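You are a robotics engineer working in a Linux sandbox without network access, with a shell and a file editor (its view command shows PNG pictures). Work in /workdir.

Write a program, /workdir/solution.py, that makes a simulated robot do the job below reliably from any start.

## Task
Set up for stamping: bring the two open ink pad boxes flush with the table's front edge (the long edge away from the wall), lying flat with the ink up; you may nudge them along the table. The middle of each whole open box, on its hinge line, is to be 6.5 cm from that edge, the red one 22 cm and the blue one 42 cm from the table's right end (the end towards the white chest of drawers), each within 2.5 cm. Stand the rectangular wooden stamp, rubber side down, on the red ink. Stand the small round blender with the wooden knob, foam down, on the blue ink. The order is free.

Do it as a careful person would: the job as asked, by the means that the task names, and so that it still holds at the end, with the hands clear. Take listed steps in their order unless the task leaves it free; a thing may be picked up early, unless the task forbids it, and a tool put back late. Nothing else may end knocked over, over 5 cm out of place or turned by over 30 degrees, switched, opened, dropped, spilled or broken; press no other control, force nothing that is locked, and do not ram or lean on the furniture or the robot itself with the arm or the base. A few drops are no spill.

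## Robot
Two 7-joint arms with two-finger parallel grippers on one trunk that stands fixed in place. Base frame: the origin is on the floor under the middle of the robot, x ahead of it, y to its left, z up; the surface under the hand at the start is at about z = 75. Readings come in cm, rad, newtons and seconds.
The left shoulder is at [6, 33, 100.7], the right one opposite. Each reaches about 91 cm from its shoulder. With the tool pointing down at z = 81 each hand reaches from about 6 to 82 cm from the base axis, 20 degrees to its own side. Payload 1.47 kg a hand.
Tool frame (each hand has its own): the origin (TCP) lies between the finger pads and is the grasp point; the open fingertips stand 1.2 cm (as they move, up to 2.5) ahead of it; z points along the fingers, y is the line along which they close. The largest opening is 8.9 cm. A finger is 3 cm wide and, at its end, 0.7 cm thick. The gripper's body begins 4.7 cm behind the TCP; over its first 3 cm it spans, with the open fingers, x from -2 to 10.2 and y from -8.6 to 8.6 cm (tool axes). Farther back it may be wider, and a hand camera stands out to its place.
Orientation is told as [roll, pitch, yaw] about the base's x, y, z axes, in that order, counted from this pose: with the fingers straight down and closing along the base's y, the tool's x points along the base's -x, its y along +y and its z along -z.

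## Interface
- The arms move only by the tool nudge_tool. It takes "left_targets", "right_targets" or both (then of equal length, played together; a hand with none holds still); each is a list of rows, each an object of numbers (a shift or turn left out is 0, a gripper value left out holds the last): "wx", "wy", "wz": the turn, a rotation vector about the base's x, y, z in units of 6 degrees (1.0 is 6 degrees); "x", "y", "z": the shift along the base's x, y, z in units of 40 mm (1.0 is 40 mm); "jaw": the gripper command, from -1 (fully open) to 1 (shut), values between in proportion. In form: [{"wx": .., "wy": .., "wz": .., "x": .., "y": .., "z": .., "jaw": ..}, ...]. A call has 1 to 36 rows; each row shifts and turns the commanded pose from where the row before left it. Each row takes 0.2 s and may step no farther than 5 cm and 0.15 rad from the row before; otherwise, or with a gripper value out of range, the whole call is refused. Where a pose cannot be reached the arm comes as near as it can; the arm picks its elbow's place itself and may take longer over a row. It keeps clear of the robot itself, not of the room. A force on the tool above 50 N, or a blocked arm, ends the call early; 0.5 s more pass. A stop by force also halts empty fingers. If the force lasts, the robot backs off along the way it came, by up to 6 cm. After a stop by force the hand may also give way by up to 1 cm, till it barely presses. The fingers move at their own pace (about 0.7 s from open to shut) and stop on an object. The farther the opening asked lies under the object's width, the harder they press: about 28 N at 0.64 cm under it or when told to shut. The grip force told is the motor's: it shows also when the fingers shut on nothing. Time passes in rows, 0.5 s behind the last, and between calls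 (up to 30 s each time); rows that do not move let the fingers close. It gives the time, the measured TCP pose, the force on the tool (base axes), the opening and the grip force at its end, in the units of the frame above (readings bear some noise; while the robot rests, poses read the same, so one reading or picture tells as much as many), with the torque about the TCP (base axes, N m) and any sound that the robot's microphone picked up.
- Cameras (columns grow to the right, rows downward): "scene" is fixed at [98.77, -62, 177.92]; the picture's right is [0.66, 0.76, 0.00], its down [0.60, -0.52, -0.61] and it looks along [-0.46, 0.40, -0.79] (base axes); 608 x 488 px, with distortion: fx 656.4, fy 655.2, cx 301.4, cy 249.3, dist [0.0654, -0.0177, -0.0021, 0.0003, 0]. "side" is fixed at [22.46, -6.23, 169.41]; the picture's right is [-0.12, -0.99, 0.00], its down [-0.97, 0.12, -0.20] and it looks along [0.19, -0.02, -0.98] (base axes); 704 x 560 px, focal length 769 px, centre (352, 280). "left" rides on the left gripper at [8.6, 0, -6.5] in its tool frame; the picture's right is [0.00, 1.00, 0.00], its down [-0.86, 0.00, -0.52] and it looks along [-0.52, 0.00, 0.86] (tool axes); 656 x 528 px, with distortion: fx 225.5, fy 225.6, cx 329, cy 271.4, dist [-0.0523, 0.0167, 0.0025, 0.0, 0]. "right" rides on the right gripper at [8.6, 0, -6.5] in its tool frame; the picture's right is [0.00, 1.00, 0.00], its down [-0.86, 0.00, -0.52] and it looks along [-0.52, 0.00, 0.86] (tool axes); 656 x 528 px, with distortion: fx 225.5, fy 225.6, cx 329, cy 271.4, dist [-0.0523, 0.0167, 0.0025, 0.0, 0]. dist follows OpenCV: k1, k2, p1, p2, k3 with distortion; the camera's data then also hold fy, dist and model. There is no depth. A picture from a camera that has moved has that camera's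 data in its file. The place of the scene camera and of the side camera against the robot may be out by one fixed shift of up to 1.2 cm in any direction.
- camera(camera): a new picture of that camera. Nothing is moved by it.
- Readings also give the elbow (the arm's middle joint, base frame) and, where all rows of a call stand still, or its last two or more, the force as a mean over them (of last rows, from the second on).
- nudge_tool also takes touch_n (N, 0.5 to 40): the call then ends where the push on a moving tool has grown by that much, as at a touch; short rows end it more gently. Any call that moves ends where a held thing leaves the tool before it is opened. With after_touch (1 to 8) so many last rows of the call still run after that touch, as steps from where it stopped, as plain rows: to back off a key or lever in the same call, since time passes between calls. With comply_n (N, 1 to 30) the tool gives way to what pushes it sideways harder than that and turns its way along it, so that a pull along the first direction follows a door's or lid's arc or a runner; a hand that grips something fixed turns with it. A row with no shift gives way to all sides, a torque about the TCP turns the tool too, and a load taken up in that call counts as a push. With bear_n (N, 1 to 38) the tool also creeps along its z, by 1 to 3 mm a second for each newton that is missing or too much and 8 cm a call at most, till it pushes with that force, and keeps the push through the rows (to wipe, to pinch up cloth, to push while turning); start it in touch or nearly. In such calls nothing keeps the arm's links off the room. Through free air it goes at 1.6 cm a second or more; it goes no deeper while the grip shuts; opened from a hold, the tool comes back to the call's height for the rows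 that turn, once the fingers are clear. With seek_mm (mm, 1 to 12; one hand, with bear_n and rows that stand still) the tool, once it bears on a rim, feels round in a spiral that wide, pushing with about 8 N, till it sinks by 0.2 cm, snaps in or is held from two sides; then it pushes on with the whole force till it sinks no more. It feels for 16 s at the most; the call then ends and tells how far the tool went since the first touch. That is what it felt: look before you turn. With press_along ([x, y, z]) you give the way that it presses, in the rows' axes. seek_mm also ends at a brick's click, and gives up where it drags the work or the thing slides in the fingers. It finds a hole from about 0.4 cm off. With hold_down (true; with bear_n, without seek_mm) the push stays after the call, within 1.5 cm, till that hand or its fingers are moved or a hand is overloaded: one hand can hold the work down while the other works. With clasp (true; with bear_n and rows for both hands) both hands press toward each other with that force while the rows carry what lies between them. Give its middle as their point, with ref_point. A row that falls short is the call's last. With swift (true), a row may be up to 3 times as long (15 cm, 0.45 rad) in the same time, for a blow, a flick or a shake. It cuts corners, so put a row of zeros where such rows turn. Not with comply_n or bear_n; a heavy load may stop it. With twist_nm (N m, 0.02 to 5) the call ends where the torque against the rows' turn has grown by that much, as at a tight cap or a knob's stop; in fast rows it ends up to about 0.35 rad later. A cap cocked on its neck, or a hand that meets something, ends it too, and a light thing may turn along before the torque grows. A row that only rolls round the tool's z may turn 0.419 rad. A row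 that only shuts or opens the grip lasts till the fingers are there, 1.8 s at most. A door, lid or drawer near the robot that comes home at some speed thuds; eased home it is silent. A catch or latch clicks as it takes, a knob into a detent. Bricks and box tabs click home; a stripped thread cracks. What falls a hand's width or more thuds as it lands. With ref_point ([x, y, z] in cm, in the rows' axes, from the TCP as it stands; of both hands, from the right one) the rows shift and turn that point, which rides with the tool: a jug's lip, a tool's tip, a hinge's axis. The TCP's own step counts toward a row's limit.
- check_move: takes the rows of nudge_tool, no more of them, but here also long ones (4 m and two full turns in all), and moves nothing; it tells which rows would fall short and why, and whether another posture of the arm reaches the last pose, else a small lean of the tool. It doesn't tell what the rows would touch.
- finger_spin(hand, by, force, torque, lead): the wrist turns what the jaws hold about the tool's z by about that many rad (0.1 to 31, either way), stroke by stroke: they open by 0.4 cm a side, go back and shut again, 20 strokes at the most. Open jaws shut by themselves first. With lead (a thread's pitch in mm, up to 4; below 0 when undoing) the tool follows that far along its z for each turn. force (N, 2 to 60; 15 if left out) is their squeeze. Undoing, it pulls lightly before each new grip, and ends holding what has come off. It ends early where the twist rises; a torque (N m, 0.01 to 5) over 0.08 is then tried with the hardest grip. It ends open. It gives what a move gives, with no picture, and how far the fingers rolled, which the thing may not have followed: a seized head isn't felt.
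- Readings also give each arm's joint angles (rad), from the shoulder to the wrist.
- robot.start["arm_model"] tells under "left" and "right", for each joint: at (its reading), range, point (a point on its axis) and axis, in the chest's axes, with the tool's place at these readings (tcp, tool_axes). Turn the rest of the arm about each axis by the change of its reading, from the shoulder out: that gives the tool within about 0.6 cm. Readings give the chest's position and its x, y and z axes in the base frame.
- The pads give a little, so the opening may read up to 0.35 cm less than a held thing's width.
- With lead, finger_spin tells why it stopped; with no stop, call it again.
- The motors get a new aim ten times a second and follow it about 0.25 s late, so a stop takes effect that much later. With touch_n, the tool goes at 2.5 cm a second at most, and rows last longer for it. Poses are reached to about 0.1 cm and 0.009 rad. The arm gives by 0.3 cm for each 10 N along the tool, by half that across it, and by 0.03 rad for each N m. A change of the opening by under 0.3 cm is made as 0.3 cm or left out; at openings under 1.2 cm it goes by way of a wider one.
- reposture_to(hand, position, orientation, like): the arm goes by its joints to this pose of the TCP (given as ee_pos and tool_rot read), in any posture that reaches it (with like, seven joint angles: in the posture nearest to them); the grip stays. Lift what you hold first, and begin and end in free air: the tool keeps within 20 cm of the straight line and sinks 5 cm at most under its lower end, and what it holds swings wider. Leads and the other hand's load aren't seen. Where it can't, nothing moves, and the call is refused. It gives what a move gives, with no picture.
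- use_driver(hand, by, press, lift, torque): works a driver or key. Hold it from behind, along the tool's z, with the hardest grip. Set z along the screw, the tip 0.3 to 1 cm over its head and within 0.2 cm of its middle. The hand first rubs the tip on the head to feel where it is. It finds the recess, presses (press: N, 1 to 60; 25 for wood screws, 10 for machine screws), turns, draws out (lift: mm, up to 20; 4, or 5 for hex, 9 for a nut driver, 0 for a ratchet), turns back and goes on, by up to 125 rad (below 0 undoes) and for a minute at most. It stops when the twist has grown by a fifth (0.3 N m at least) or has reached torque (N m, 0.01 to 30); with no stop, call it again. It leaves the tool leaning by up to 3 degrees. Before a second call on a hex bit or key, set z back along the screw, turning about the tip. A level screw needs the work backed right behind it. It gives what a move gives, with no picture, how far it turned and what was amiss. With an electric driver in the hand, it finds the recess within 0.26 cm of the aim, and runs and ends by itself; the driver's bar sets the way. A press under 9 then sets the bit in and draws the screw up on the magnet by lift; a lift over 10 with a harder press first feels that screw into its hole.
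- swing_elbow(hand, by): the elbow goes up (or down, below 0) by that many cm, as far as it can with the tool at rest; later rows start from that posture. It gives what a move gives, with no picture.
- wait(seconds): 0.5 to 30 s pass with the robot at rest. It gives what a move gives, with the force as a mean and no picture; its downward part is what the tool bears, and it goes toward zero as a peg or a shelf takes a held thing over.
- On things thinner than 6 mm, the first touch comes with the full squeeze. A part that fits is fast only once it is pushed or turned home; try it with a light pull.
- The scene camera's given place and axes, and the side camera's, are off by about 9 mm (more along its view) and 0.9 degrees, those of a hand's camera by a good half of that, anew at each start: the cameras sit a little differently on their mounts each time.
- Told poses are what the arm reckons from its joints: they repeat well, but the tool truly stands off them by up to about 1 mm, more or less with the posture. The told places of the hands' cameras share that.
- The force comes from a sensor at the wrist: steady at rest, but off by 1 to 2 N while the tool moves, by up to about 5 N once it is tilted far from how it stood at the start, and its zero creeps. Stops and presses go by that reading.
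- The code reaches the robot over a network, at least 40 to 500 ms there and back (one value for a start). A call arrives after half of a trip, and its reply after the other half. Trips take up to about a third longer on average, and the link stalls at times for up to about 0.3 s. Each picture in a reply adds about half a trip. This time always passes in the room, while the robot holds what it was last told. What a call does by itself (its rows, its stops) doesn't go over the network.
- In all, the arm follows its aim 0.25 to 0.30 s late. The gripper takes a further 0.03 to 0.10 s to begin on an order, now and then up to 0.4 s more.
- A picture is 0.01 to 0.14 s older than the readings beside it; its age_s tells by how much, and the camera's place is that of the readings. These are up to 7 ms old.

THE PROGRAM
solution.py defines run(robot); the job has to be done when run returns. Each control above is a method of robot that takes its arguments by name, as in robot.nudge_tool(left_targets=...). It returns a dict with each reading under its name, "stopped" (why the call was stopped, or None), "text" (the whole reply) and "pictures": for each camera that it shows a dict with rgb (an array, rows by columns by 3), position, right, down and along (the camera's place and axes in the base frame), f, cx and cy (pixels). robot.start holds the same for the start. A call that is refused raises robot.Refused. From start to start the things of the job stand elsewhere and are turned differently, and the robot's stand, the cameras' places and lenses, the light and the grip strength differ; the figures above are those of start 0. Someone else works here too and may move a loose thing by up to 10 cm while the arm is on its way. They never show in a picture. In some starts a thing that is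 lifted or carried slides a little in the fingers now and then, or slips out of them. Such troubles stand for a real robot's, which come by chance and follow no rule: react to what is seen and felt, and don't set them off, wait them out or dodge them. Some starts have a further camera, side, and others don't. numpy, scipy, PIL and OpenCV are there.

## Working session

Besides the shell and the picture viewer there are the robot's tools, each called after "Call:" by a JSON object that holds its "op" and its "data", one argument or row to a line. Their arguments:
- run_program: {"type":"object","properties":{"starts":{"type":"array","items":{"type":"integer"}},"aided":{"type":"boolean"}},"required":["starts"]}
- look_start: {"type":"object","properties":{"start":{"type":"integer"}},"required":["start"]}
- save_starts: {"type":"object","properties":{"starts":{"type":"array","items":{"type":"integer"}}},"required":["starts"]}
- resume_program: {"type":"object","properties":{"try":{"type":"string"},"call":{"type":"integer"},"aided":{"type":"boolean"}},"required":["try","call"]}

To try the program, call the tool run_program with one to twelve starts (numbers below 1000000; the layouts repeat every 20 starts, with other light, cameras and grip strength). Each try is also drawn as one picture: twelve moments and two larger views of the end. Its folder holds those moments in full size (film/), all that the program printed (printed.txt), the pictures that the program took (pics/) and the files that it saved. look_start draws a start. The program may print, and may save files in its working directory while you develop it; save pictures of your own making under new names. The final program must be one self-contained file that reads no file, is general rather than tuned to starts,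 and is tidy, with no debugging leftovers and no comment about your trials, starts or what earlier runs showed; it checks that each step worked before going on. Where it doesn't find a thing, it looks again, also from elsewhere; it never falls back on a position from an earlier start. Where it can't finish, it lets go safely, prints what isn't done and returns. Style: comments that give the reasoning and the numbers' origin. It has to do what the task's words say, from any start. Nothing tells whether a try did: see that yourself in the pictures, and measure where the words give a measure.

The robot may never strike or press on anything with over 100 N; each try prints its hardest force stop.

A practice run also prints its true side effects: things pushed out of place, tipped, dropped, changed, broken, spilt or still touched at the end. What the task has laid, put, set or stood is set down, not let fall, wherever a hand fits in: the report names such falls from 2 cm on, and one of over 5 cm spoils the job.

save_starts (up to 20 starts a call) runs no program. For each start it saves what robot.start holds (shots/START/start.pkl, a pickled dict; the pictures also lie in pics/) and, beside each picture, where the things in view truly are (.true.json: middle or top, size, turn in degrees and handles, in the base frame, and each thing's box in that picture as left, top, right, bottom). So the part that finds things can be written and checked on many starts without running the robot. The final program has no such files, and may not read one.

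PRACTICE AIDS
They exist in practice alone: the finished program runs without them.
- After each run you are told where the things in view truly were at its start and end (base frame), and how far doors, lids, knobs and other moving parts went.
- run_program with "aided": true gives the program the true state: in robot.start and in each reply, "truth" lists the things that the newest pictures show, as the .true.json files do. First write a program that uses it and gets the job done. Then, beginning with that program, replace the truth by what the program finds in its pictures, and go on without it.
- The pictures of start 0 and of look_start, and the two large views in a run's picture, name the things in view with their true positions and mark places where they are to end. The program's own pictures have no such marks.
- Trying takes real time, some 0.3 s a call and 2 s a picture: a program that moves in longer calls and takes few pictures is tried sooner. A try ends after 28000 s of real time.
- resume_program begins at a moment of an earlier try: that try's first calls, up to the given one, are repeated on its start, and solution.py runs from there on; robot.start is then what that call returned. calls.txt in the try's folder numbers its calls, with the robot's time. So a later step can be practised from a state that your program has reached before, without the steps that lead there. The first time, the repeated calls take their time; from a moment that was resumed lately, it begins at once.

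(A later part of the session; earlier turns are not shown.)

```bash
cd /workdir && cat src/a_head.py src/b_see.py
```

```text
"""Set up for stamping: two open ink boxes to the table's front edge, a tool on each ink.

The hand cameras are first calibrated on the two ink rectangles; the same pictures give the
table's corner. From then on the program repeats "look, do the next thing that is missing,
look again", so a thing that someone has moved, or that has slipped, is found and done anew.

A box is too wide to be gripped whole, but its ink tray fits between the fingers, with one
finger standing in the lid. Held like that it is slid along the table.

Units: cm, rad, N. Places are in the base frame unless a comment says otherwise.
"""
from collections import Counter
from contextlib import suppress
from dataclasses import dataclass, replace

import cv2
import numpy as np
from scipy.optimize import least_squares
from scipy.spatial.transform import Rotation

# ---- The job ----
INK_OF = {"stamp": "red", "blender": "blue"}
FROM_RIGHT_END = {"red": 22.0, "blue": 42.0}
BOXES, TOOLS = tuple(FROM_RIGHT_END), tuple(INK_OF)
THINGS = BOXES + TOOLS
WORDING = {"red": "the red box", "blue": "the blue box", "stamp": "the stamp", "blender": "the blender"}
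USUAL_HAND = {"red": "right", "stamp": "right", "blue": "left", "blender": "left"}
# The hinge is to be 6.5 from the edge; the box's front is exactly flush at 7.2. Aim between.
FROM_FRONT_EDGE = 6.85
# The task allows 2.5 cm, and pictures are good to about 0.5. An empty box is cheap to
# correct, so it is held closer (cm, rad) than one with its tool on it.
EMPTY_BOX_WITHIN = (0.9, 0.06)
LOADED_BOX_WITHIN = (1.6, 0.12)

# ---- The things (measured sizes) ----
TABLE_Z = 75.0                       # from the robot's description; set-downs go by touch
BOX_SIZE = np.array([14.4, 11.0])    # open box: across the hinge, along the hinge
RIM_Z = TABLE_Z + 1.6
INK_Z = TABLE_Z + 1.4
LID_Z = TABLE_Z + 0.3                # floor of the open lid
INK_SIZE = np.array([6.15, 9.9])     # the coloured face, out to its rounded edge
INK_TO_HINGE = 3.6
TRAY_WIDTH = 7.4                     # the tray and the lid's wall next to it, +-0.2
INK_TO_TRAY = 0.2                    # middle of that width, from the ink's middle
STAMP_SIZE = np.array([5.8, 3.2, 2.4])
KNOB_WIDTH = 2.35
KNOB_AT = 5.0                        # height of the knob's widest part
UPRIGHT = 0.15                       # a tool that leans less than this stands

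# ---- The robot (from its description) ----
SIDE = {"left": 1, "right": -1}
SHOULDER = {hand: np.array([6.0, 33.0 * side]) for hand, side in SIDE.items()}
# Level distance from the shoulder that a downward hand reaches at any working height. The
# arm is straight at 71 cm down at the table, and at 68 cm at shoulder height.
REACH = 66.5
TOOL_DOWN = np.diag([-1.0, 1.0, -1.0])
FULL_OPENING = 8.9
BODY_BEHIND = 4.7                    # from the TCP to the gripper's body
SQUEEZE = 0.8                        # asked this far under a width, the grip is at full force
WRIST_RANGE = (0.45, 5.0)            # yaw toward the arm's own side, clear of its joint limits

# ---- Heights of the work ----
TRAVEL_Z = 90.0                      # the fingertips pass 5 cm over the tallest thing
LOOK_Z = 94.0                        # the hand camera shows some 25 cm all round
# A carried tool's underside. A blender that falls a few cm can topple and roll off the
# table, so it is kept low, and only at a box rises, far enough to allow for sliding.
CARRY_Z = TABLE_Z + 1.0
OVER_RIM_Z = RIM_Z + 1.5
STAGE = 1.5                          # between looks; dragged so far, the blender tilts by 0.3 rad


# ======================================================================================
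# Geometry
# ======================================================================================

def heading(angle):
    return np.array([np.cos(angle), np.sin(angle)])


def turn2(angle):
    return np.column_stack([heading(angle), heading(angle + np.pi / 2)])


def turn3(yaw, pitch=0.0, roll=0.0):
    return Rotation.from_euler("xyz", [roll, pitch, yaw]).as_matrix()


def wrap(angle, period=2 * np.pi):
    return (angle + period / 2) % period - period / 2


def grid(xs, ys, z):
    x, y = np.meshgrid(xs, ys, indexing="ij")
    return np.stack([x, y, np.full(x.shape, z)], axis=-1)


def tip_reach(opening):
    """How far the fingertips stand ahead of the TCP. They swing on 5.5 cm links, which
    gives the described 1.2 cm when open and 2.5 cm when nearly shut."""
    return np.sqrt(5.5 ** 2 - (opening / 2 - 0.9) ** 2) - 3.0


@dataclass
class Rect:
    """A footprint on the table. `middle` may hold many places, to try them all at once."""
    middle: np.ndarray
    yaw: float
    size: np.ndarray

    def gap(self, other):
        """Free space between two footprints along the best separating axis; < 0: overlap."""
        mine, theirs = turn2(self.yaw), turn2(other.yaw)
        axes = np.hstack([mine, theirs])
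        reach = (np.abs(axes.T @ mine) @ self.size + np.abs(axes.T @ theirs) @ other.size) / 2
        return np.max(np.abs((other.middle - self.middle) @ axes) - reach, axis=-1)

    def outside(self, points):
        """How far points lie outside the nearest side; < 0: inside."""
        local = (points - self.middle) @ turn2(self.yaw)
        return np.max(np.abs(local) - np.asarray(self.size) / 2, axis=-1)


@dataclass
class Pose:
    """A box: the middle of its ink, x toward the lid. A tool: the middle of its working
    face, z toward its top, x along the stamp's length."""
    place: np.ndarray
    axes: np.ndarray

    @property
    def xy(self):
        return self.place[:2]

    @property
    def yaw(self):
        return float(np.arctan2(self.axes[1, 0], self.axes[0, 0]))

    @property
    def lean(self):
        return float(np.arccos(np.clip(self.axes[2, 2], -1, 1)))

    def at(self, points):
        return self.place + np.asarray(points, float) @ self.axes.T

    def times(self, inner):
        return Pose(self.at(inner.place), self.axes @ inner.axes)

    def inverse(self):
        return Pose(-self.place @ self.axes, self.axes.T)


def flat_pose(xy, z, yaw):
    return Pose(np.array([xy[0], xy[1], z], float), turn3(yaw))


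def climb(score, start, steps, halvings=5):
    """Pattern search. The picture scores have no usable gradient, but one broad peak."""
    best, steps = np.array(start, float), np.array(steps, float)
    top = score(best)
    for _ in range(halvings):
        for _ in range(10):
            before = top
            for step in np.vstack([np.diag(steps), -np.diag(steps)]):
                value = score(best + step)
                if value > top:
                    top, best = value, best + step
            if top == before:
                break
        steps /= 2
    return best, top


# ======================================================================================
# Pictures
# ======================================================================================

class View:
    """One picture with its camera. `mount` is the camera's error (shift and rotation vector,
    in its own axes); `tool` and `opening` tell where the gripper hides the picture."""

    def __init__(self, picture, mount=None, tool=None, opening=None):
        self.rgb = np.asarray(picture["rgb"])
        axes = np.column_stack([picture[key] for key in ("right", "down", "along")])
        self.told = Pose(np.array(picture["position"], float),
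                         Rotation.from_matrix(axes).as_matrix())
        self.matrix = np.array([[picture["f"], 0, picture["cx"]],
                                [0, picture.get("fy", picture["f"]), picture["cy"]],
                                [0, 0, 1]], float)
        self.dist = np.array(picture.get("dist", np.zeros(5)), float)
        self.tool, self.opening = tool, opening
        self.balanced = False
        # Ratios of the channels don't change in a shadow, so they tell materials apart.
        self.smooth = cv2.GaussianBlur(self.rgb.astype(np.float32), (0, 0), 0.8)
        red, green, blue = np.moveaxis(np.log(self.smooth + 4), 2, 0)
        self.yellow, self.redness = (red + green) / 2 - blue, red - green
        self.bright = np.log(self.rgb.astype(np.float32).mean(axis=2) + 4)
        self.set_mount(np.zeros(6) if mount is None else mount)

    def mounted(self, mount):
        return self.told.times(Pose(mount[:3], Rotation.from_rotvec(mount[3:]).as_matrix()))

    def set_mount(self, mount):
        self.camera = self.mounted(mount)
        self.free = np.ones(self.rgb.shape[:2], np.uint8)
        if self.tool is not None:
            self.hide_gripper()

    def hide_gripper(self):
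        """Mask the fingers (3 cm wide, spreading toward their links) and the body."""
        half, tip = self.opening / 2 - 0.15, tip_reach(self.opening) + 0.25
        outline = ((half, tip), (half + 1.3, tip), (half + 4.5, -2.5), (9.5, -4.7), (half, -4.7))
        parts = [[(x, side * y, z) for x in (-1.8, 1.8) for y, z in outline] for side in (-1, 1)]
        parts.append([(x, y, z) for x in (-3, 3) for y in (-9.5, 9.5) for z in (-4.3, -7)])
        mix = np.linspace(0, 1, 8)[:, None, None, None]
        for corners in map(np.array, parts):
            # Points along every chord, since the lens bends straight edges.
            points = (corners[:, None] * mix + corners[None] * (1 - mix)).reshape(-1, 3)
            pixels = self.project(self.tool.at(points))
            pixels = pixels[pixels[:, 0] > -5e3].astype(np.int32)
            if len(pixels):
                cv2.fillConvexPoly(self.free, cv2.convexHull(pixels), 0)

    def project(self, points):
        """Pixels of points; far outside the picture for what is behind or beside the lens."""
        local = (np.asarray(points, float) - self.camera.place) @ self.camera.axes
        depth = np.maximum(local[..., 2], 0.1)
        x, y = local[..., 0] / depth, local[..., 1] / depth
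        k1, k2, p1, p2, k3 = self.dist
        r2 = x * x + y * y
        gain = 1 + r2 * (k1 + r2 * (k2 + r2 * k3))
        bent = np.stack([x * gain + 2 * p1 * x * y + p2 * (r2 + 2 * x * x),
                         y * gain + 2 * p2 * x * y + p1 * (r2 + 2 * y * y)], axis=-1)
        pixels = bent * np.diag(self.matrix)[:2] + self.matrix[:2, 2]
        pixels[(local[..., 2] < 0.5) | (r2 > 4)] = -1e4
        return pixels

    def rays(self, pixels):
        pixels = np.asarray(pixels, float).reshape(-1, 1, 2)
        flat = cv2.undistortPoints(pixels, self.matrix, self.dist).reshape(-1, 2)
        return np.column_stack([flat, np.ones(len(flat))])

    def land(self, rays, z, camera=None):
        """Where rays meet the level z."""
        camera = camera or self.camera
        way = rays @ camera.axes.T
        length = (z - camera.place[2]) / np.minimum(way[:, 2], -1e-3)
        return camera.xy + way[:, :2] * length[:, None]

    def relevel(self, xy, z_from, z_to):
        """The place at level z_to that lies on the same line of sight as xy at z_from."""
        eye = self.camera.place
        return eye[:2] + (xy - eye[:2]) * (eye[2] - z_to) / (eye[2] - z_from)

    def map(self, z, cell):
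        """A grid at level z over all that the camera sees steeply."""
        reach = min(1.73 * (self.camera.place[2] - z), 40)
        steps = np.arange(-reach, reach, cell)
        return grid(steps + self.camera.place[0], steps + self.camera.place[1], z)

    def sample(self, image, points):
        """An image's values at a 2-D array of points, and which of them are in view."""
        pixels = self.project(points).astype(np.float32)
        return (cv2.remap(image, pixels, None, cv2.INTER_LINEAR),
                cv2.remap(self.free, pixels, None, cv2.INTER_NEAREST) > 0)

    def in_range(self, points):
        """True within 60 degrees of straight down, since flatter sight is too coarse to
        measure, and from 9 cm on, since a nearer tool would not fit in the picture."""
        way = np.asarray(points) - self.camera.place
        distance = np.linalg.norm(way, axis=-1)
        return (-way[..., 2] > distance / 2) & (distance > 9)

    def shows(self, point, radius):
        """Whether a thing of this radius at this point would be in plain view."""
        points = point + grid((-radius, 0, radius), (-radius, 0, radius), 0.0)
        return bool(np.all(self.sample(self.bright, points)[1] & self.in_range(points)))

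    def balance(self, table_points):
        """Take the camera's colour cast out: make the bare table's hue zero."""
        yellow, seen = self.sample(self.yellow, table_points)
        redness, _ = self.sample(self.redness, table_points)
        if seen.sum() > 30:
            self.yellow = self.yellow - np.median(yellow[seen])
            self.redness = self.redness - np.median(redness[seen])
            self.balanced = True
        return self.balanced


# ---- Ink boxes ----

@dataclass
class InkSight:
    rect: Rect
    rays: np.ndarray        # toward the ink's outline, for the calibration


def find_ink(view, colour):
    """The ink of one colour: a strongly coloured rectangle of the right size, or None."""
    red, green, blue = np.moveaxis(view.smooth, 2, 0)
    if colour == "red":     # wood and kraft card are reddish too, but hold far more green
        strength = red - np.maximum(green, blue)
        mask = (strength > 0.4 * red) & (strength > 15) & (green - blue < 0.25 * (red - blue))
    else:
        strength = blue - red
        mask = (strength > 0.25 * blue) & (strength > 12) & (blue > 1.08 * green)
    mask = cv2.morphologyEx(mask.astype(np.uint8), cv2.MORPH_OPEN, np.ones((3, 3)))
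    _, labels, stats, middles = cv2.connectedComponentsWithStats(mask)
    blobs = [i for i in np.argsort(-stats[:, 4]) if i > 0 and stats[i, 4] >= 30]
    if not blobs:
        return None
    places = view.land(view.rays(middles[blobs]), INK_Z)
    for blob, place in zip(blobs[:6], places):
        # A tool on the ink can cut it in two in the picture, so near blobs count as one.
        # Failing that the blob is tried alone: a fallen stamp shows its red rubber.
        near = np.array(blobs)[np.linalg.norm(places - place, axis=1) < 9]
        for parts in (near, blob):
            sight = fit_ink(view, strength, np.isin(labels, parts).astype(np.uint8))
            if sight:
                return sight
    return None


def fit_ink(view, strength, mask):
    """Fit the ink's rectangle to the line where its colour has fallen to half."""
    x, y, w, h = cv2.boundingRect(mask)
    left, top = max(x - 6, 0), max(y - 6, 0)
    window = np.s_[top:y + h + 6, left:x + w + 6]
    near = strength[window] * cv2.dilate(mask[window], np.ones((5, 5)))
    fine = cv2.resize(near, None, fx=4, fy=4, interpolation=cv2.INTER_CUBIC)
    inked = (fine > np.median(strength[mask > 0]) / 2).astype(np.uint8)
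    outline = np.vstack(cv2.findContours(inked, cv2.RETR_EXTERNAL, cv2.CHAIN_APPROX_NONE)[0])[:, 0]
    pixels = (outline[::max(1, len(outline) // 240)] + 0.5) / 4 - 0.5 + (left, top)
    rays = view.rays(pixels)
    points = view.land(rays, INK_Z)
    middle, size, degrees = cv2.minAreaRect(points.astype(np.float32))
< truncated lines 336-446 >
...warpAffine(image, warp, image.shape[::-1]) for image in (bare, seen)]

    def front_edge(degrees):
        return strongest_rise(*[image[:, ys > -10] for image in squared(degrees)], xs, 0)

    degrees = max(np.arange(-20, 20.1, 0.25), key=lambda d: front_edge(d)[0])
    front_rise, front = front_edge(degrees)
    rows = (xs > front + 1) & (xs < front + 30)
    end_rise, end = strongest_rise(*[image[rows].T for image in squared(degrees)], ys, -4)
    if min(front_rise, end_rise) < 0.18:    # grain and joints in the top stay under 0.1
        return None
    return Table(origin + turn2(np.radians(degrees)) @ (front, end), np.radians(degrees))


# ---- Stamp, by the print on its top ----

def print_pattern(u, v):
    """Darkness of the print: a word of 3.75 x 1.15 cm, half ink, in a frame of 4.8 x 2.15."""
    word = np.maximum(np.abs(u) - 1.87, np.abs(v) - 0.58)
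    frame = np.maximum(np.abs(u) - 2.4, np.abs(v) - 1.08)
    return 0.5 * np.clip(0.5 - word / 0.15, 0, 1) + 0.3 * np.exp(-(frame / 0.1) ** 2)


FACE = grid(np.linspace(-2.7, 2.7, 55), np.linspace(-1.4, 1.4, 29), STAMP_SIZE[2])
FACE_PRINT = print_pattern(FACE[..., 0], FACE[..., 1])
FACE_BARE = FACE_PRINT < 0.05
WORD_ROWS = np.abs(FACE[:, 0, 0]) < 1.75
FROM_FRAME = np.maximum(np.abs(FACE[..., 0]) - 2.4, np.abs(FACE[..., 1]) - 1.08)


def print_match(view, pose):
    """Correlation of the stamp's top, at this pose, with its print; 0 if it is hidden."""
    bright, seen = view.sample(view.bright, pose.at(FACE))
    if seen.mean() < 0.6:
        return 0.0
    # Smear the single letters into a bar, then take out shadows that cross the face.
    weight = seen.astype(np.float32)
    bright[WORD_ROWS] = (cv2.blur((bright * weight)[WORD_ROWS], (1, 7))
                         / (cv2.blur(weight[WORD_ROWS], (1, 7)) + 1e-6))
    bare = weight * FACE_BARE.astype(np.float32)
    light = cv2.GaussianBlur(bright * bare, (0, 0), 6) / (cv2.GaussianBlur(bare, (0, 0), 6) + 1e-6)
    dark, model = (light - bright)[seen], FACE_PRINT[seen]
    dark, model = dark - dark.mean(), model - model.mean()
    # The 0.04 stands for grain, so that a faint likeness in plain wood scores low.
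    return float(np.mean(dark * model) / (np.hypot(dark.std(), 0.04) * model.std()))


def is_stamp_top(view, pose):
    """Any dark streak, such as a shadow, correlates with the word. The true top also has
    strong contrast, the thin frame, and the wood's hue (0.05 to 0.15) all over."""
    bright, seen = view.sample(view.bright, pose.at(FACE))
    yellow, _ = view.sample(view.yellow, pose.at(FACE))
    word, frame, between = (bright[part & seen].mean() for part in (
        FACE_PRINT > 0.45, np.abs(FROM_FRAME) < 0.06, FACE_BARE & (FROM_FRAME < 0)))
    low, middle, high = np.percentile(yellow[FACE_BARE & seen], (5, 50, 95))
    return (between - word > 0.28 and between - frame > 0.015
            and low > -0.04 and middle > 0.03 and high < 0.3)


def print_peaks(view, table, support):
    """Poses of a standing stamp at the likeliest places of the print, seen from above."""
    cell, top = 0.15, TABLE_Z + STAMP_SIZE[2]
    points = view.map(top, cell)
    bright, seen = view.sample(view.bright, points)
    yellow, _ = view.sample(view.yellow, points)
    disc = cv2.getStructuringElement(cv2.MORPH_ELLIPSE, (11, 11))    # wider than the word
    dark = np.minimum(cv2.morphologyEx(bright, cv2.MORPH_BLACKHAT, disc), 0.6) * seen
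    wooden = cv2.blur(((yellow > 0.01) & (yellow < 0.32)).astype(np.float32), (17, 17)) > 0.7
    allowed = seen & wooden & view.in_range(points) & (table.margin(points[..., :2]) > -4)
    patch = grid(np.arange(-21, 22) * cell, np.arange(-21, 22) * cell, 0.0)[..., :2]
    yaws, responses = np.arange(0, np.pi, np.pi / 16), []
    for yaw in yaws:
        u, v = np.moveaxis(patch @ turn2(yaw), 2, 0)
        face = (np.abs(u) < 2.75) & (np.abs(v) < 1.45)
        kernel = print_pattern(u, v)
        kernel = (kernel - kernel[face].mean()) * face
        responses.append(cv2.filter2D(dark, -1, kernel.astype(np.float32)))
    response, turn = np.max(responses, axis=0) * allowed, np.argmax(responses, axis=0)
    for _ in range(6):
        row, column = np.unravel_index(response.argmax(), response.shape)
        if response[row, column] <= 0:
            return
        response[max(row - 10, 0):row + 11, max(column - 10, 0):column + 11] = 0
        peak = points[row, column, :2]
        z = support(view.relevel(peak, top, INK_Z + STAMP_SIZE[2]), peak)
        yield flat_pose(view.relevel(peak, top, z + STAMP_SIZE[2]), z, yaws[turn[row, column]])


def find_stamp(view, table, support):
    """The stamp standing on its rubber, as (match, pose), or None. Its wood is hardly
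    yellower than the table, so the print is searched for and the hue only confirms it."""
    found = []
    for start in print_peaks(view, table, support):
        z = start.place[2]
        best, match = climb(lambda p: print_match(view, flat_pose(p, z, p[2])),
                            [*start.xy, start.yaw], (0.25, 0.25, 0.08), 4)
        pose = flat_pose(best, z, best[2])
        if match > 0.72 and is_stamp_top(view, pose):    # the letters keep a true match near 0.85
            found.append((match, pose))
    return max(found, key=lambda item: item[0], default=None)


# ---- Tools, by the outline of their wood ----

def block(length, width, bottom, top):
    return np.array([(x * length / 2, y * width / 2, z)
                     for x in (-1, 1) for y in (-1, 1) for z in (bottom, top)])


def turned(*profile):
    """Points on a round part, from its (radius, height) pairs."""
    return np.array([(*(radius * heading(angle)), height) for radius, height in profile
                     for angle in np.arange(16) * np.pi / 8])


@dataclass
class Shape:
    sole: np.ndarray     # the rubber or the foam
    wood: list           # convex parts
    hue: float           # half of what its wood is yellower than the table
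    pinch: tuple         # the point between the fingers

    @property
    def points(self):
        return np.vstack([self.sole, *self.wood])

    @property
    def middle(self):
        return np.array([0, 0, self.points[:, 2].max() / 2])


SHAPES = {
    "stamp": Shape(block(5.4, 2.8, 0, 0.35), [block(5.7, 3.1, 0.35, 2.35)], 0.045, (0, 0, 1.2)),
    "blender": Shape(turned((1.6, 0), (1.6, 0.7)),
                     [turned((1.6, 0.7), (1.65, 1.15), (0.65, 1.7)),                 # disc
                      turned((0.65, 1.7), (0.62, 2.9)),                              # neck
                      turned((0.62, 2.9), (1.2, KNOB_AT), (1.1, 5.75), (0.2, 6.1))],
                     0.115, (0, 0, KNOB_AT))}
KRAFT_HUE = 0.39     # the kraft tag is at 0.45, the tools' wood at 0.1 to 0.35


def wood_evidence(view, table, threshold):
    """Per pixel: +1 for wood, -1 for anything else, 0 where that can't be told, which is
    behind the gripper and where the wooden floor lies behind."""
    core = (view.yellow > threshold) & (view.redness < 0.27) & (view.smooth[..., 0] > 25)
    core = cv2.morphologyEx(core.astype(np.uint8), cv2.MORPH_OPEN, np.ones((3, 3)))
    # The outline lies half way between the wood's hue and its background's; against the
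    # blue ink that is far below the threshold.
    half_way = np.minimum(threshold, threshold + cv2.erode(view.yellow, np.ones((7, 7))) / 2 + 0.03)
    evidence = np.clip((view.yellow - half_way) / 0.04, -1, 1)
    evidence[(cv2.dilate(core, np.ones((5, 5))) == 0) | (view.redness > 0.35)] = -1
    height, width = core.shape
    pixels = np.stack(np.meshgrid(np.arange(0, width, 2), np.arange(0, height, 2)), axis=-1) + 0.5
    margin = table.margin(view.land(view.rays(pixels), TABLE_Z)).reshape(pixels.shape[:2])
    on_table = cv2.resize(margin.astype(np.float32), (width, height)) > 0.4
    evidence[(evidence > 0) & ~on_table] = 0
    return evidence * view.free


def wood_spots(view, evidence, z):
    """Places at level z that show a patch of wood of a tool's size, with little around it."""
    cell = 0.4
    points = view.map(z, cell)
    wood, _ = view.sample(((evidence > 0) & (view.yellow < KRAFT_HUE)).astype(np.float32), points)
    # Half a tool's response of 0.35; the ribbon is too thin for that, the tags too large.
    near, far = (cv2.GaussianBlur(wood, (0, 0), radius / cell) for radius in (1.2, 3.5))
    response = (near - 1.7 * far) * view.in_range(points)
    peaks = (response > 0.17) & (response == cv2.dilate(response, np.ones((15, 15))))
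    return points[peaks][np.argsort(-response[peaks])][:6, :2]


class Outline:
    """Compares a tool's outline with the wood in a window of the picture around a point."""
    SIZE = 180       # pixels; enlarged, so that the fit is finer than the picture's own
    RADIUS = 6.5     # cm; holds either tool however it lies

    def __init__(self, view, evidence, shape, point):
        self.view, self.shape, self.points = view, shape, shape.points
        self.ends = np.cumsum([len(part) for part in (shape.sole, *shape.wood)])[:-1]
        self.middle = view.project(point[None])[0]
        depth = max((point - view.camera.place) @ view.camera.axes[:, 2], 1)
        self.zoom = self.SIZE / 2 / min(view.matrix[0, 0] * self.RADIUS / depth, 160)
        self.per_cm = self.zoom * view.matrix[0, 0] / depth
        warp = np.column_stack([np.eye(2) * self.zoom, self.SIZE / 2 - self.zoom * self.middle])
        self.evidence, self.yellow = (cv2.warpAffine(image, warp, (self.SIZE, self.SIZE))
                                      for image in (evidence, view.yellow))

    def draw(self, pose):
        mask = np.zeros((self.SIZE, self.SIZE), np.uint8)
        pixels = (self.view.project(pose.at(self.points)) - self.middle) * self.zoom + self.SIZE / 2
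        sole, *wood = np.split((np.clip(pixels, -999, 999) * 16).astype(np.int32), self.ends)
        for part in wood:
            cv2.fillConvexPoly(mask, cv2.convexHull(part), 1, cv2.LINE_8, 4)
        if pose.inverse().at(self.view.camera.place)[2] < 0:    # the sole hides the wood
            cv2.fillConvexPoly(mask, cv2.convexHull(sole), 0, cv2.LINE_8, 4)
        return mask

    def gain(self, pose):
        """Wood covered less other things covered, in cm^2."""
        mask = self.draw(pose)
        return cv2.mean(self.evidence, mask)[0] * cv2.countNonZero(mask) / self.per_cm ** 2

    def match(self, pose):
        """1 if the outline is full of wood and there is none around it."""
        mask = self.draw(pose)
        away = cv2.distanceTransform(1 - mask, cv2.DIST_L2, 3) / self.per_cm
        inside, around = self.evidence[mask > 0], self.evidence[(away > 0.2) & (away < 0.9)]
        if len(inside) < 50 or np.abs(inside).mean() < 0.55:
            return 0.0
        if np.median(self.yellow[mask > 0]) > KRAFT_HUE:
            return 0.0
        covered, spilt = np.maximum(inside, 0).sum(), np.maximum(around, 0).sum()
        return float(covered / (np.abs(inside).sum() + spilt))


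def find_blender(view, table, support):
    """The blender standing on its foam, as (match, pose), or None."""
    shape, found = SHAPES["blender"], []
    evidence = wood_evidence(view, table, shape.hue)
    for spot in wood_spots(view, evidence, TABLE_Z + 3):
        xy, z = spot, TABLE_Z
        for _ in range(2):    # the level follows from the place, and the place from the level
            seen_at = z + 3
            z = support(*(view.relevel(xy, seen_at, level + 3) for level in (INK_Z, TABLE_Z)))
            xy = view.relevel(xy, seen_at, z + 3)
            outline = Outline(view, evidence, shape, np.append(xy, z + 3))
            xy, _ = climb(lambda p: outline.gain(flat_pose(p, z, 0)), xy, (0.6, 0.6))
        pose = flat_pose(xy, z, 0)
        found.append((outline.match(pose), pose))
    # A stamp on its side can fill three quarters of this outline, so more is asked.
    return max((item for item in found if item[0] > 0.79), key=lambda item: item[0], default=None)


def shifted(shape, pose, shift, spin):
    """A tool's pose after a shift, and a turn (rotation vector) about its middle."""
    axes = Rotation.from_rotvec(spin).as_matrix() @ pose.axes
    return Pose(pose.at(shape.middle) + shift - axes @ shape.middle, axes)


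def fit_tool(views, table, tool, point):
    """A tool near a point, lying in any way, from pictures of several sides: (match, pose)."""
    shape = SHAPES[tool]
    outlines = [Outline(view, wood_evidence(view, table, shape.hue), shape, point) for view in views]

    def gain(pose):
        return sum(outline.gain(pose) for outline in outlines)

    def refine(pose, size, halvings):
        best, _ = climb(lambda p: gain(shifted(shape, pose, p[:3], p[3:])),
                        np.zeros(6), np.repeat((size, size / 3), 3), halvings)
        return shifted(shape, pose, best[:3], best[3:])

    # Standing, leaning, on its side, upside down and on its end; each in eight directions.
    tilts = ((0, 0), (0, 0.9), (0, np.pi / 2), (0, np.pi), (np.pi / 2, 0))
    starts = [turn3(yaw, *tilt) for tilt in tilts for yaw in np.arange(8) * np.pi / 4]
    poses = [refine(Pose(point - axes @ shape.middle, axes), 0.9, 2) for axes in starts]
    pose = max((refine(pose, 0.45, 4) for pose in sorted(poses, key=gain)[-6:]), key=gain)
    return float(np.median([outline.match(pose) for outline in outlines])), pose


def follow_tool(view, table, tool, pose):
    """A fallen tool where it was last seen, give or take a little: (match, pose), or None."""
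    shape = SHAPES[tool]
    outline = Outline(view, wood_evidence(view, table, shape.hue), shape, pose.at(shape.middle))

    def at(p):
        return shifted(shape, pose, (p[0], p[1], 0), (0, 0, p[2]))

    pose = at(climb(lambda p: outline.gain(at(p)), np.zeros(3), (0.3, 0.3, 0.06), 3)[0])
    match = outline.match(pose)
    return (match, pose) if match > 0.75 else None


def follow_held(view, table, tool, pose):
    """The pose of a held tool, if it has shifted in the fingers, else None. It can slide
    along them, and the round knob can also swing about the line between them."""
    shape, (_, across, along) = SHAPES[tool], view.tool.axes.T
    outline = Outline(view, wood_evidence(view, table, shape.hue), shape, pose.at(shape.middle))

    def at(p):
        axes = Rotation.from_rotvec(across * p[1]).as_matrix() @ pose.axes
        return Pose(pose.at(shape.pinch) + along * p[0] - axes @ shape.pinch, axes)

    def score(p):    # from so near, the stamp's top is too pale for its outline alone
        return outline.gain(at(p)) + (10 * print_match(view, at(p)) if tool == "stamp" else 0)

    steps = (0.4, 0.12 if tool == "blender" else 0)
    best, top = max((climb(score, (slide, 0), steps, 3) for slide in (0, 1.2, 2.4)), key=lambda fit: fit[1])
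    # The fit is good to 0.4 cm, 0.12 rad and 0.6 cm^2; a shift has to be well beyond that.
    shifted_far = best[0] > 0.6 or abs(best[1]) > 0.2
    return at(best) if shifted_far and top - score((0, 0)) > 0.8 else None
```

```bash
cd /workdir && sed -n 160,280p src/b_see.py
```

```text
    pixels = (outline[::max(1, len(outline) // 240)] + 0.5) / 4 - 0.5 + (left, top)
    rays = view.rays(pixels)
    points = view.land(rays, INK_Z)
    middle, size, degrees = cv2.minAreaRect(points.astype(np.float32))
    yaw = np.radians(degrees) + (np.pi / 2 if size[0] > size[1] else 0)
    rough = Rect(np.array(middle), wrap(yaw, np.pi), np.sort(size))
    if np.any(np.abs(rough.size / INK_SIZE - 1) > 0.2):
        return None
    # Drop the outline along the gripper, the picture's border and a tool on the ink.
    clear = cv2.erode(view.free, np.ones((5, 5)), borderValue=0)
    column, row = np.clip(np.round(pixels).astype(int), 0, np.array(clear.shape[::-1]) - 1).T
    keep = (clear[row, column] > 0) & (rough.outside(points) > -0.45)
    if keep.sum() < 40:
        return None
    fit = least_squares(lambda p: Rect(p[:2], p[2], INK_SIZE * p[3]).outside(points[keep]),
                        [*rough.middle, rough.yaw, 1.0], loss="soft_l1", f_scale=0.05)
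    rect = Rect(fit.x[:2], fit.x[2], INK_SIZE * fit.x[3])
    # All four sides must show, and be straight, or the middle is not pinned down.
    local = (points[keep] - rect.middle) @ turn2(rect.yaw)
    on_side = np.abs(np.hstack([local, -local]) - np.tile(rect.size / 2, 2)) < 0.3
    if on_side.sum(axis=0).min() < 6 or np.median(np.abs(fit.fun)) > 0.15:
        return None
    return InkSight(rect, rays[keep])


def box_pose(view, ink):
    """The box's pose from its ink. The lid, grey where the table is brown, gives the way round."""
    def grey(yaw):
        lid = flat_pose(ink.middle, LID_Z, yaw).at(grid(np.linspace(5.5, 9.5, 6),
                                                        np.linspace(-4, 4, 9), 0.0))
        yellow, seen = view.sample(view.yellow, lid)
        return np.mean(yellow[seen] < -0.12) if seen.sum() > 20 else None
    behind, before = grey(ink.yaw), grey(ink.yaw + np.pi)
    turned = behind is not None and before is not None and behind < 0.1 and before > 0.8
    return flat_pose(ink.middle, INK_Z, ink.yaw + np.pi * turned)


def calibrate(sightings):
    """Find the hand cameras' mount errors that make all pictures agree on where the inks are.
    sightings: (hand, view, landmark, InkSight). Returns the mounts and the worst misfit (cm)."""
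    hands = sorted({hand for hand, _, _, _ in sightings})
    marks = {mark: [*ink.rect.middle, ink.rect.yaw] for _, _, mark, ink in sightings}
    names = list(marks)
    spread = np.tile([0.5] * 3 + [0.01] * 3, len(hands))    # described: 5 mm, half a degree

    def misfits(x):
        mounts = x[:len(spread)].reshape(-1, 6)
        inks = x[len(spread):-2].reshape(-1, 3)
        for hand, view, mark, ink in sightings:
            pose = inks[names.index(mark)]
            points = view.land(ink.rays, INK_Z, view.mounted(mounts[hands.index(hand)]))
            yield Rect(pose[:2], pose[2], x[-2:]).outside(points)

    def residuals(x):
        # An outline counts as 8 measures (4 corners), each good to 0.05 cm. Its size is
        # left 0.1 cm of play, since blur moves the half-colour line.
        return np.concatenate([m * np.sqrt(8 / len(m)) / 0.05 for m in misfits(x)]
                              + [x[:len(spread)] / spread, (x[-2:] - INK_SIZE) / 0.1])

    x = np.concatenate([np.zeros(len(spread)), *marks.values(), INK_SIZE])
    x = least_squares(residuals, x, x_scale="jac").x
    x = least_squares(residuals, x, x_scale="jac", loss="soft_l1", f_scale=0.5).x
    worst = max(np.mean(np.abs(m)) for m in misfits(x))
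    return dict(zip(hands, x[:len(spread)].reshape(-1, 6))), worst


# ---- Table ----

@dataclass
class Table:
    """The table's front right corner. In its frame x runs in from the front edge and y along
    that edge from the right end."""
    corner: np.ndarray
    yaw: float

    def to_base(self, local):
        return self.corner + np.asarray(local, float) @ turn2(self.yaw).T

    def to_local(self, xy):
        return (xy - self.corner) @ turn2(self.yaw)

    def margin(self, xy):
        """How far in from the nearer of the two edges."""
        return np.min(self.to_local(xy), axis=-1)


def bare_map(views, points):
    """For each point at table level: how many views show the table's own hue there, and how
    many show the point at all. The floor is 0.1 yellower, grey furniture as much less."""
    bare, seen = np.zeros((2, *points.shape[:2]), np.float32)
    for view in views:
        yellow, visible = view.sample(view.yellow, points)
        visible &= view.in_range(points)
        bare += np.exp(-(yellow / 0.075) ** 2) * visible
        seen += visible
    return bare, seen


def find_table(views, inks):
    """The two straight lines, in front of the inks and to their right, at which the table's
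    hue ends. Merging views at table level keeps those sharp and smears all on the floor."""
    origin, cell = np.min(inks, axis=0), 0.2
    xs, ys = np.arange(-35, 30, cell), np.arange(-50, 40, cell)
    bare, seen = bare_map(views, grid(xs + origin[0], ys + origin[1], TABLE_Z))

    def strongest_rise(bare, seen, places, limit):
        count = seen.sum(axis=1)
        rise = np.convolve(bare.sum(axis=1) / (count + 30), [0.2] * 5 + [0] + [-0.2] * 5, "same")
        covered = np.convolve(count > 30, np.ones(13), "same") == 13
        rise *= covered & (places < limit)
        return rise.max(), places[rise.argmax()]

    def squared(degrees):
        warp = cv2.getRotationMatrix2D((-ys[0] / cell, -xs[0] / cell), -degrees, 1)
        return [cv2.warpAffine(image, warp, image.shape[::-1]) for image in (bare, seen)]

    def front_edge(degrees):
        return strongest_rise(*[image[:, ys > -10] for image in squared(degrees)], xs, 0)

    degrees = max(np.arange(-20, 20.1, 0.25), key=lambda d: front_edge(d)[0])
    front_rise, front = front_edge(degrees)
```

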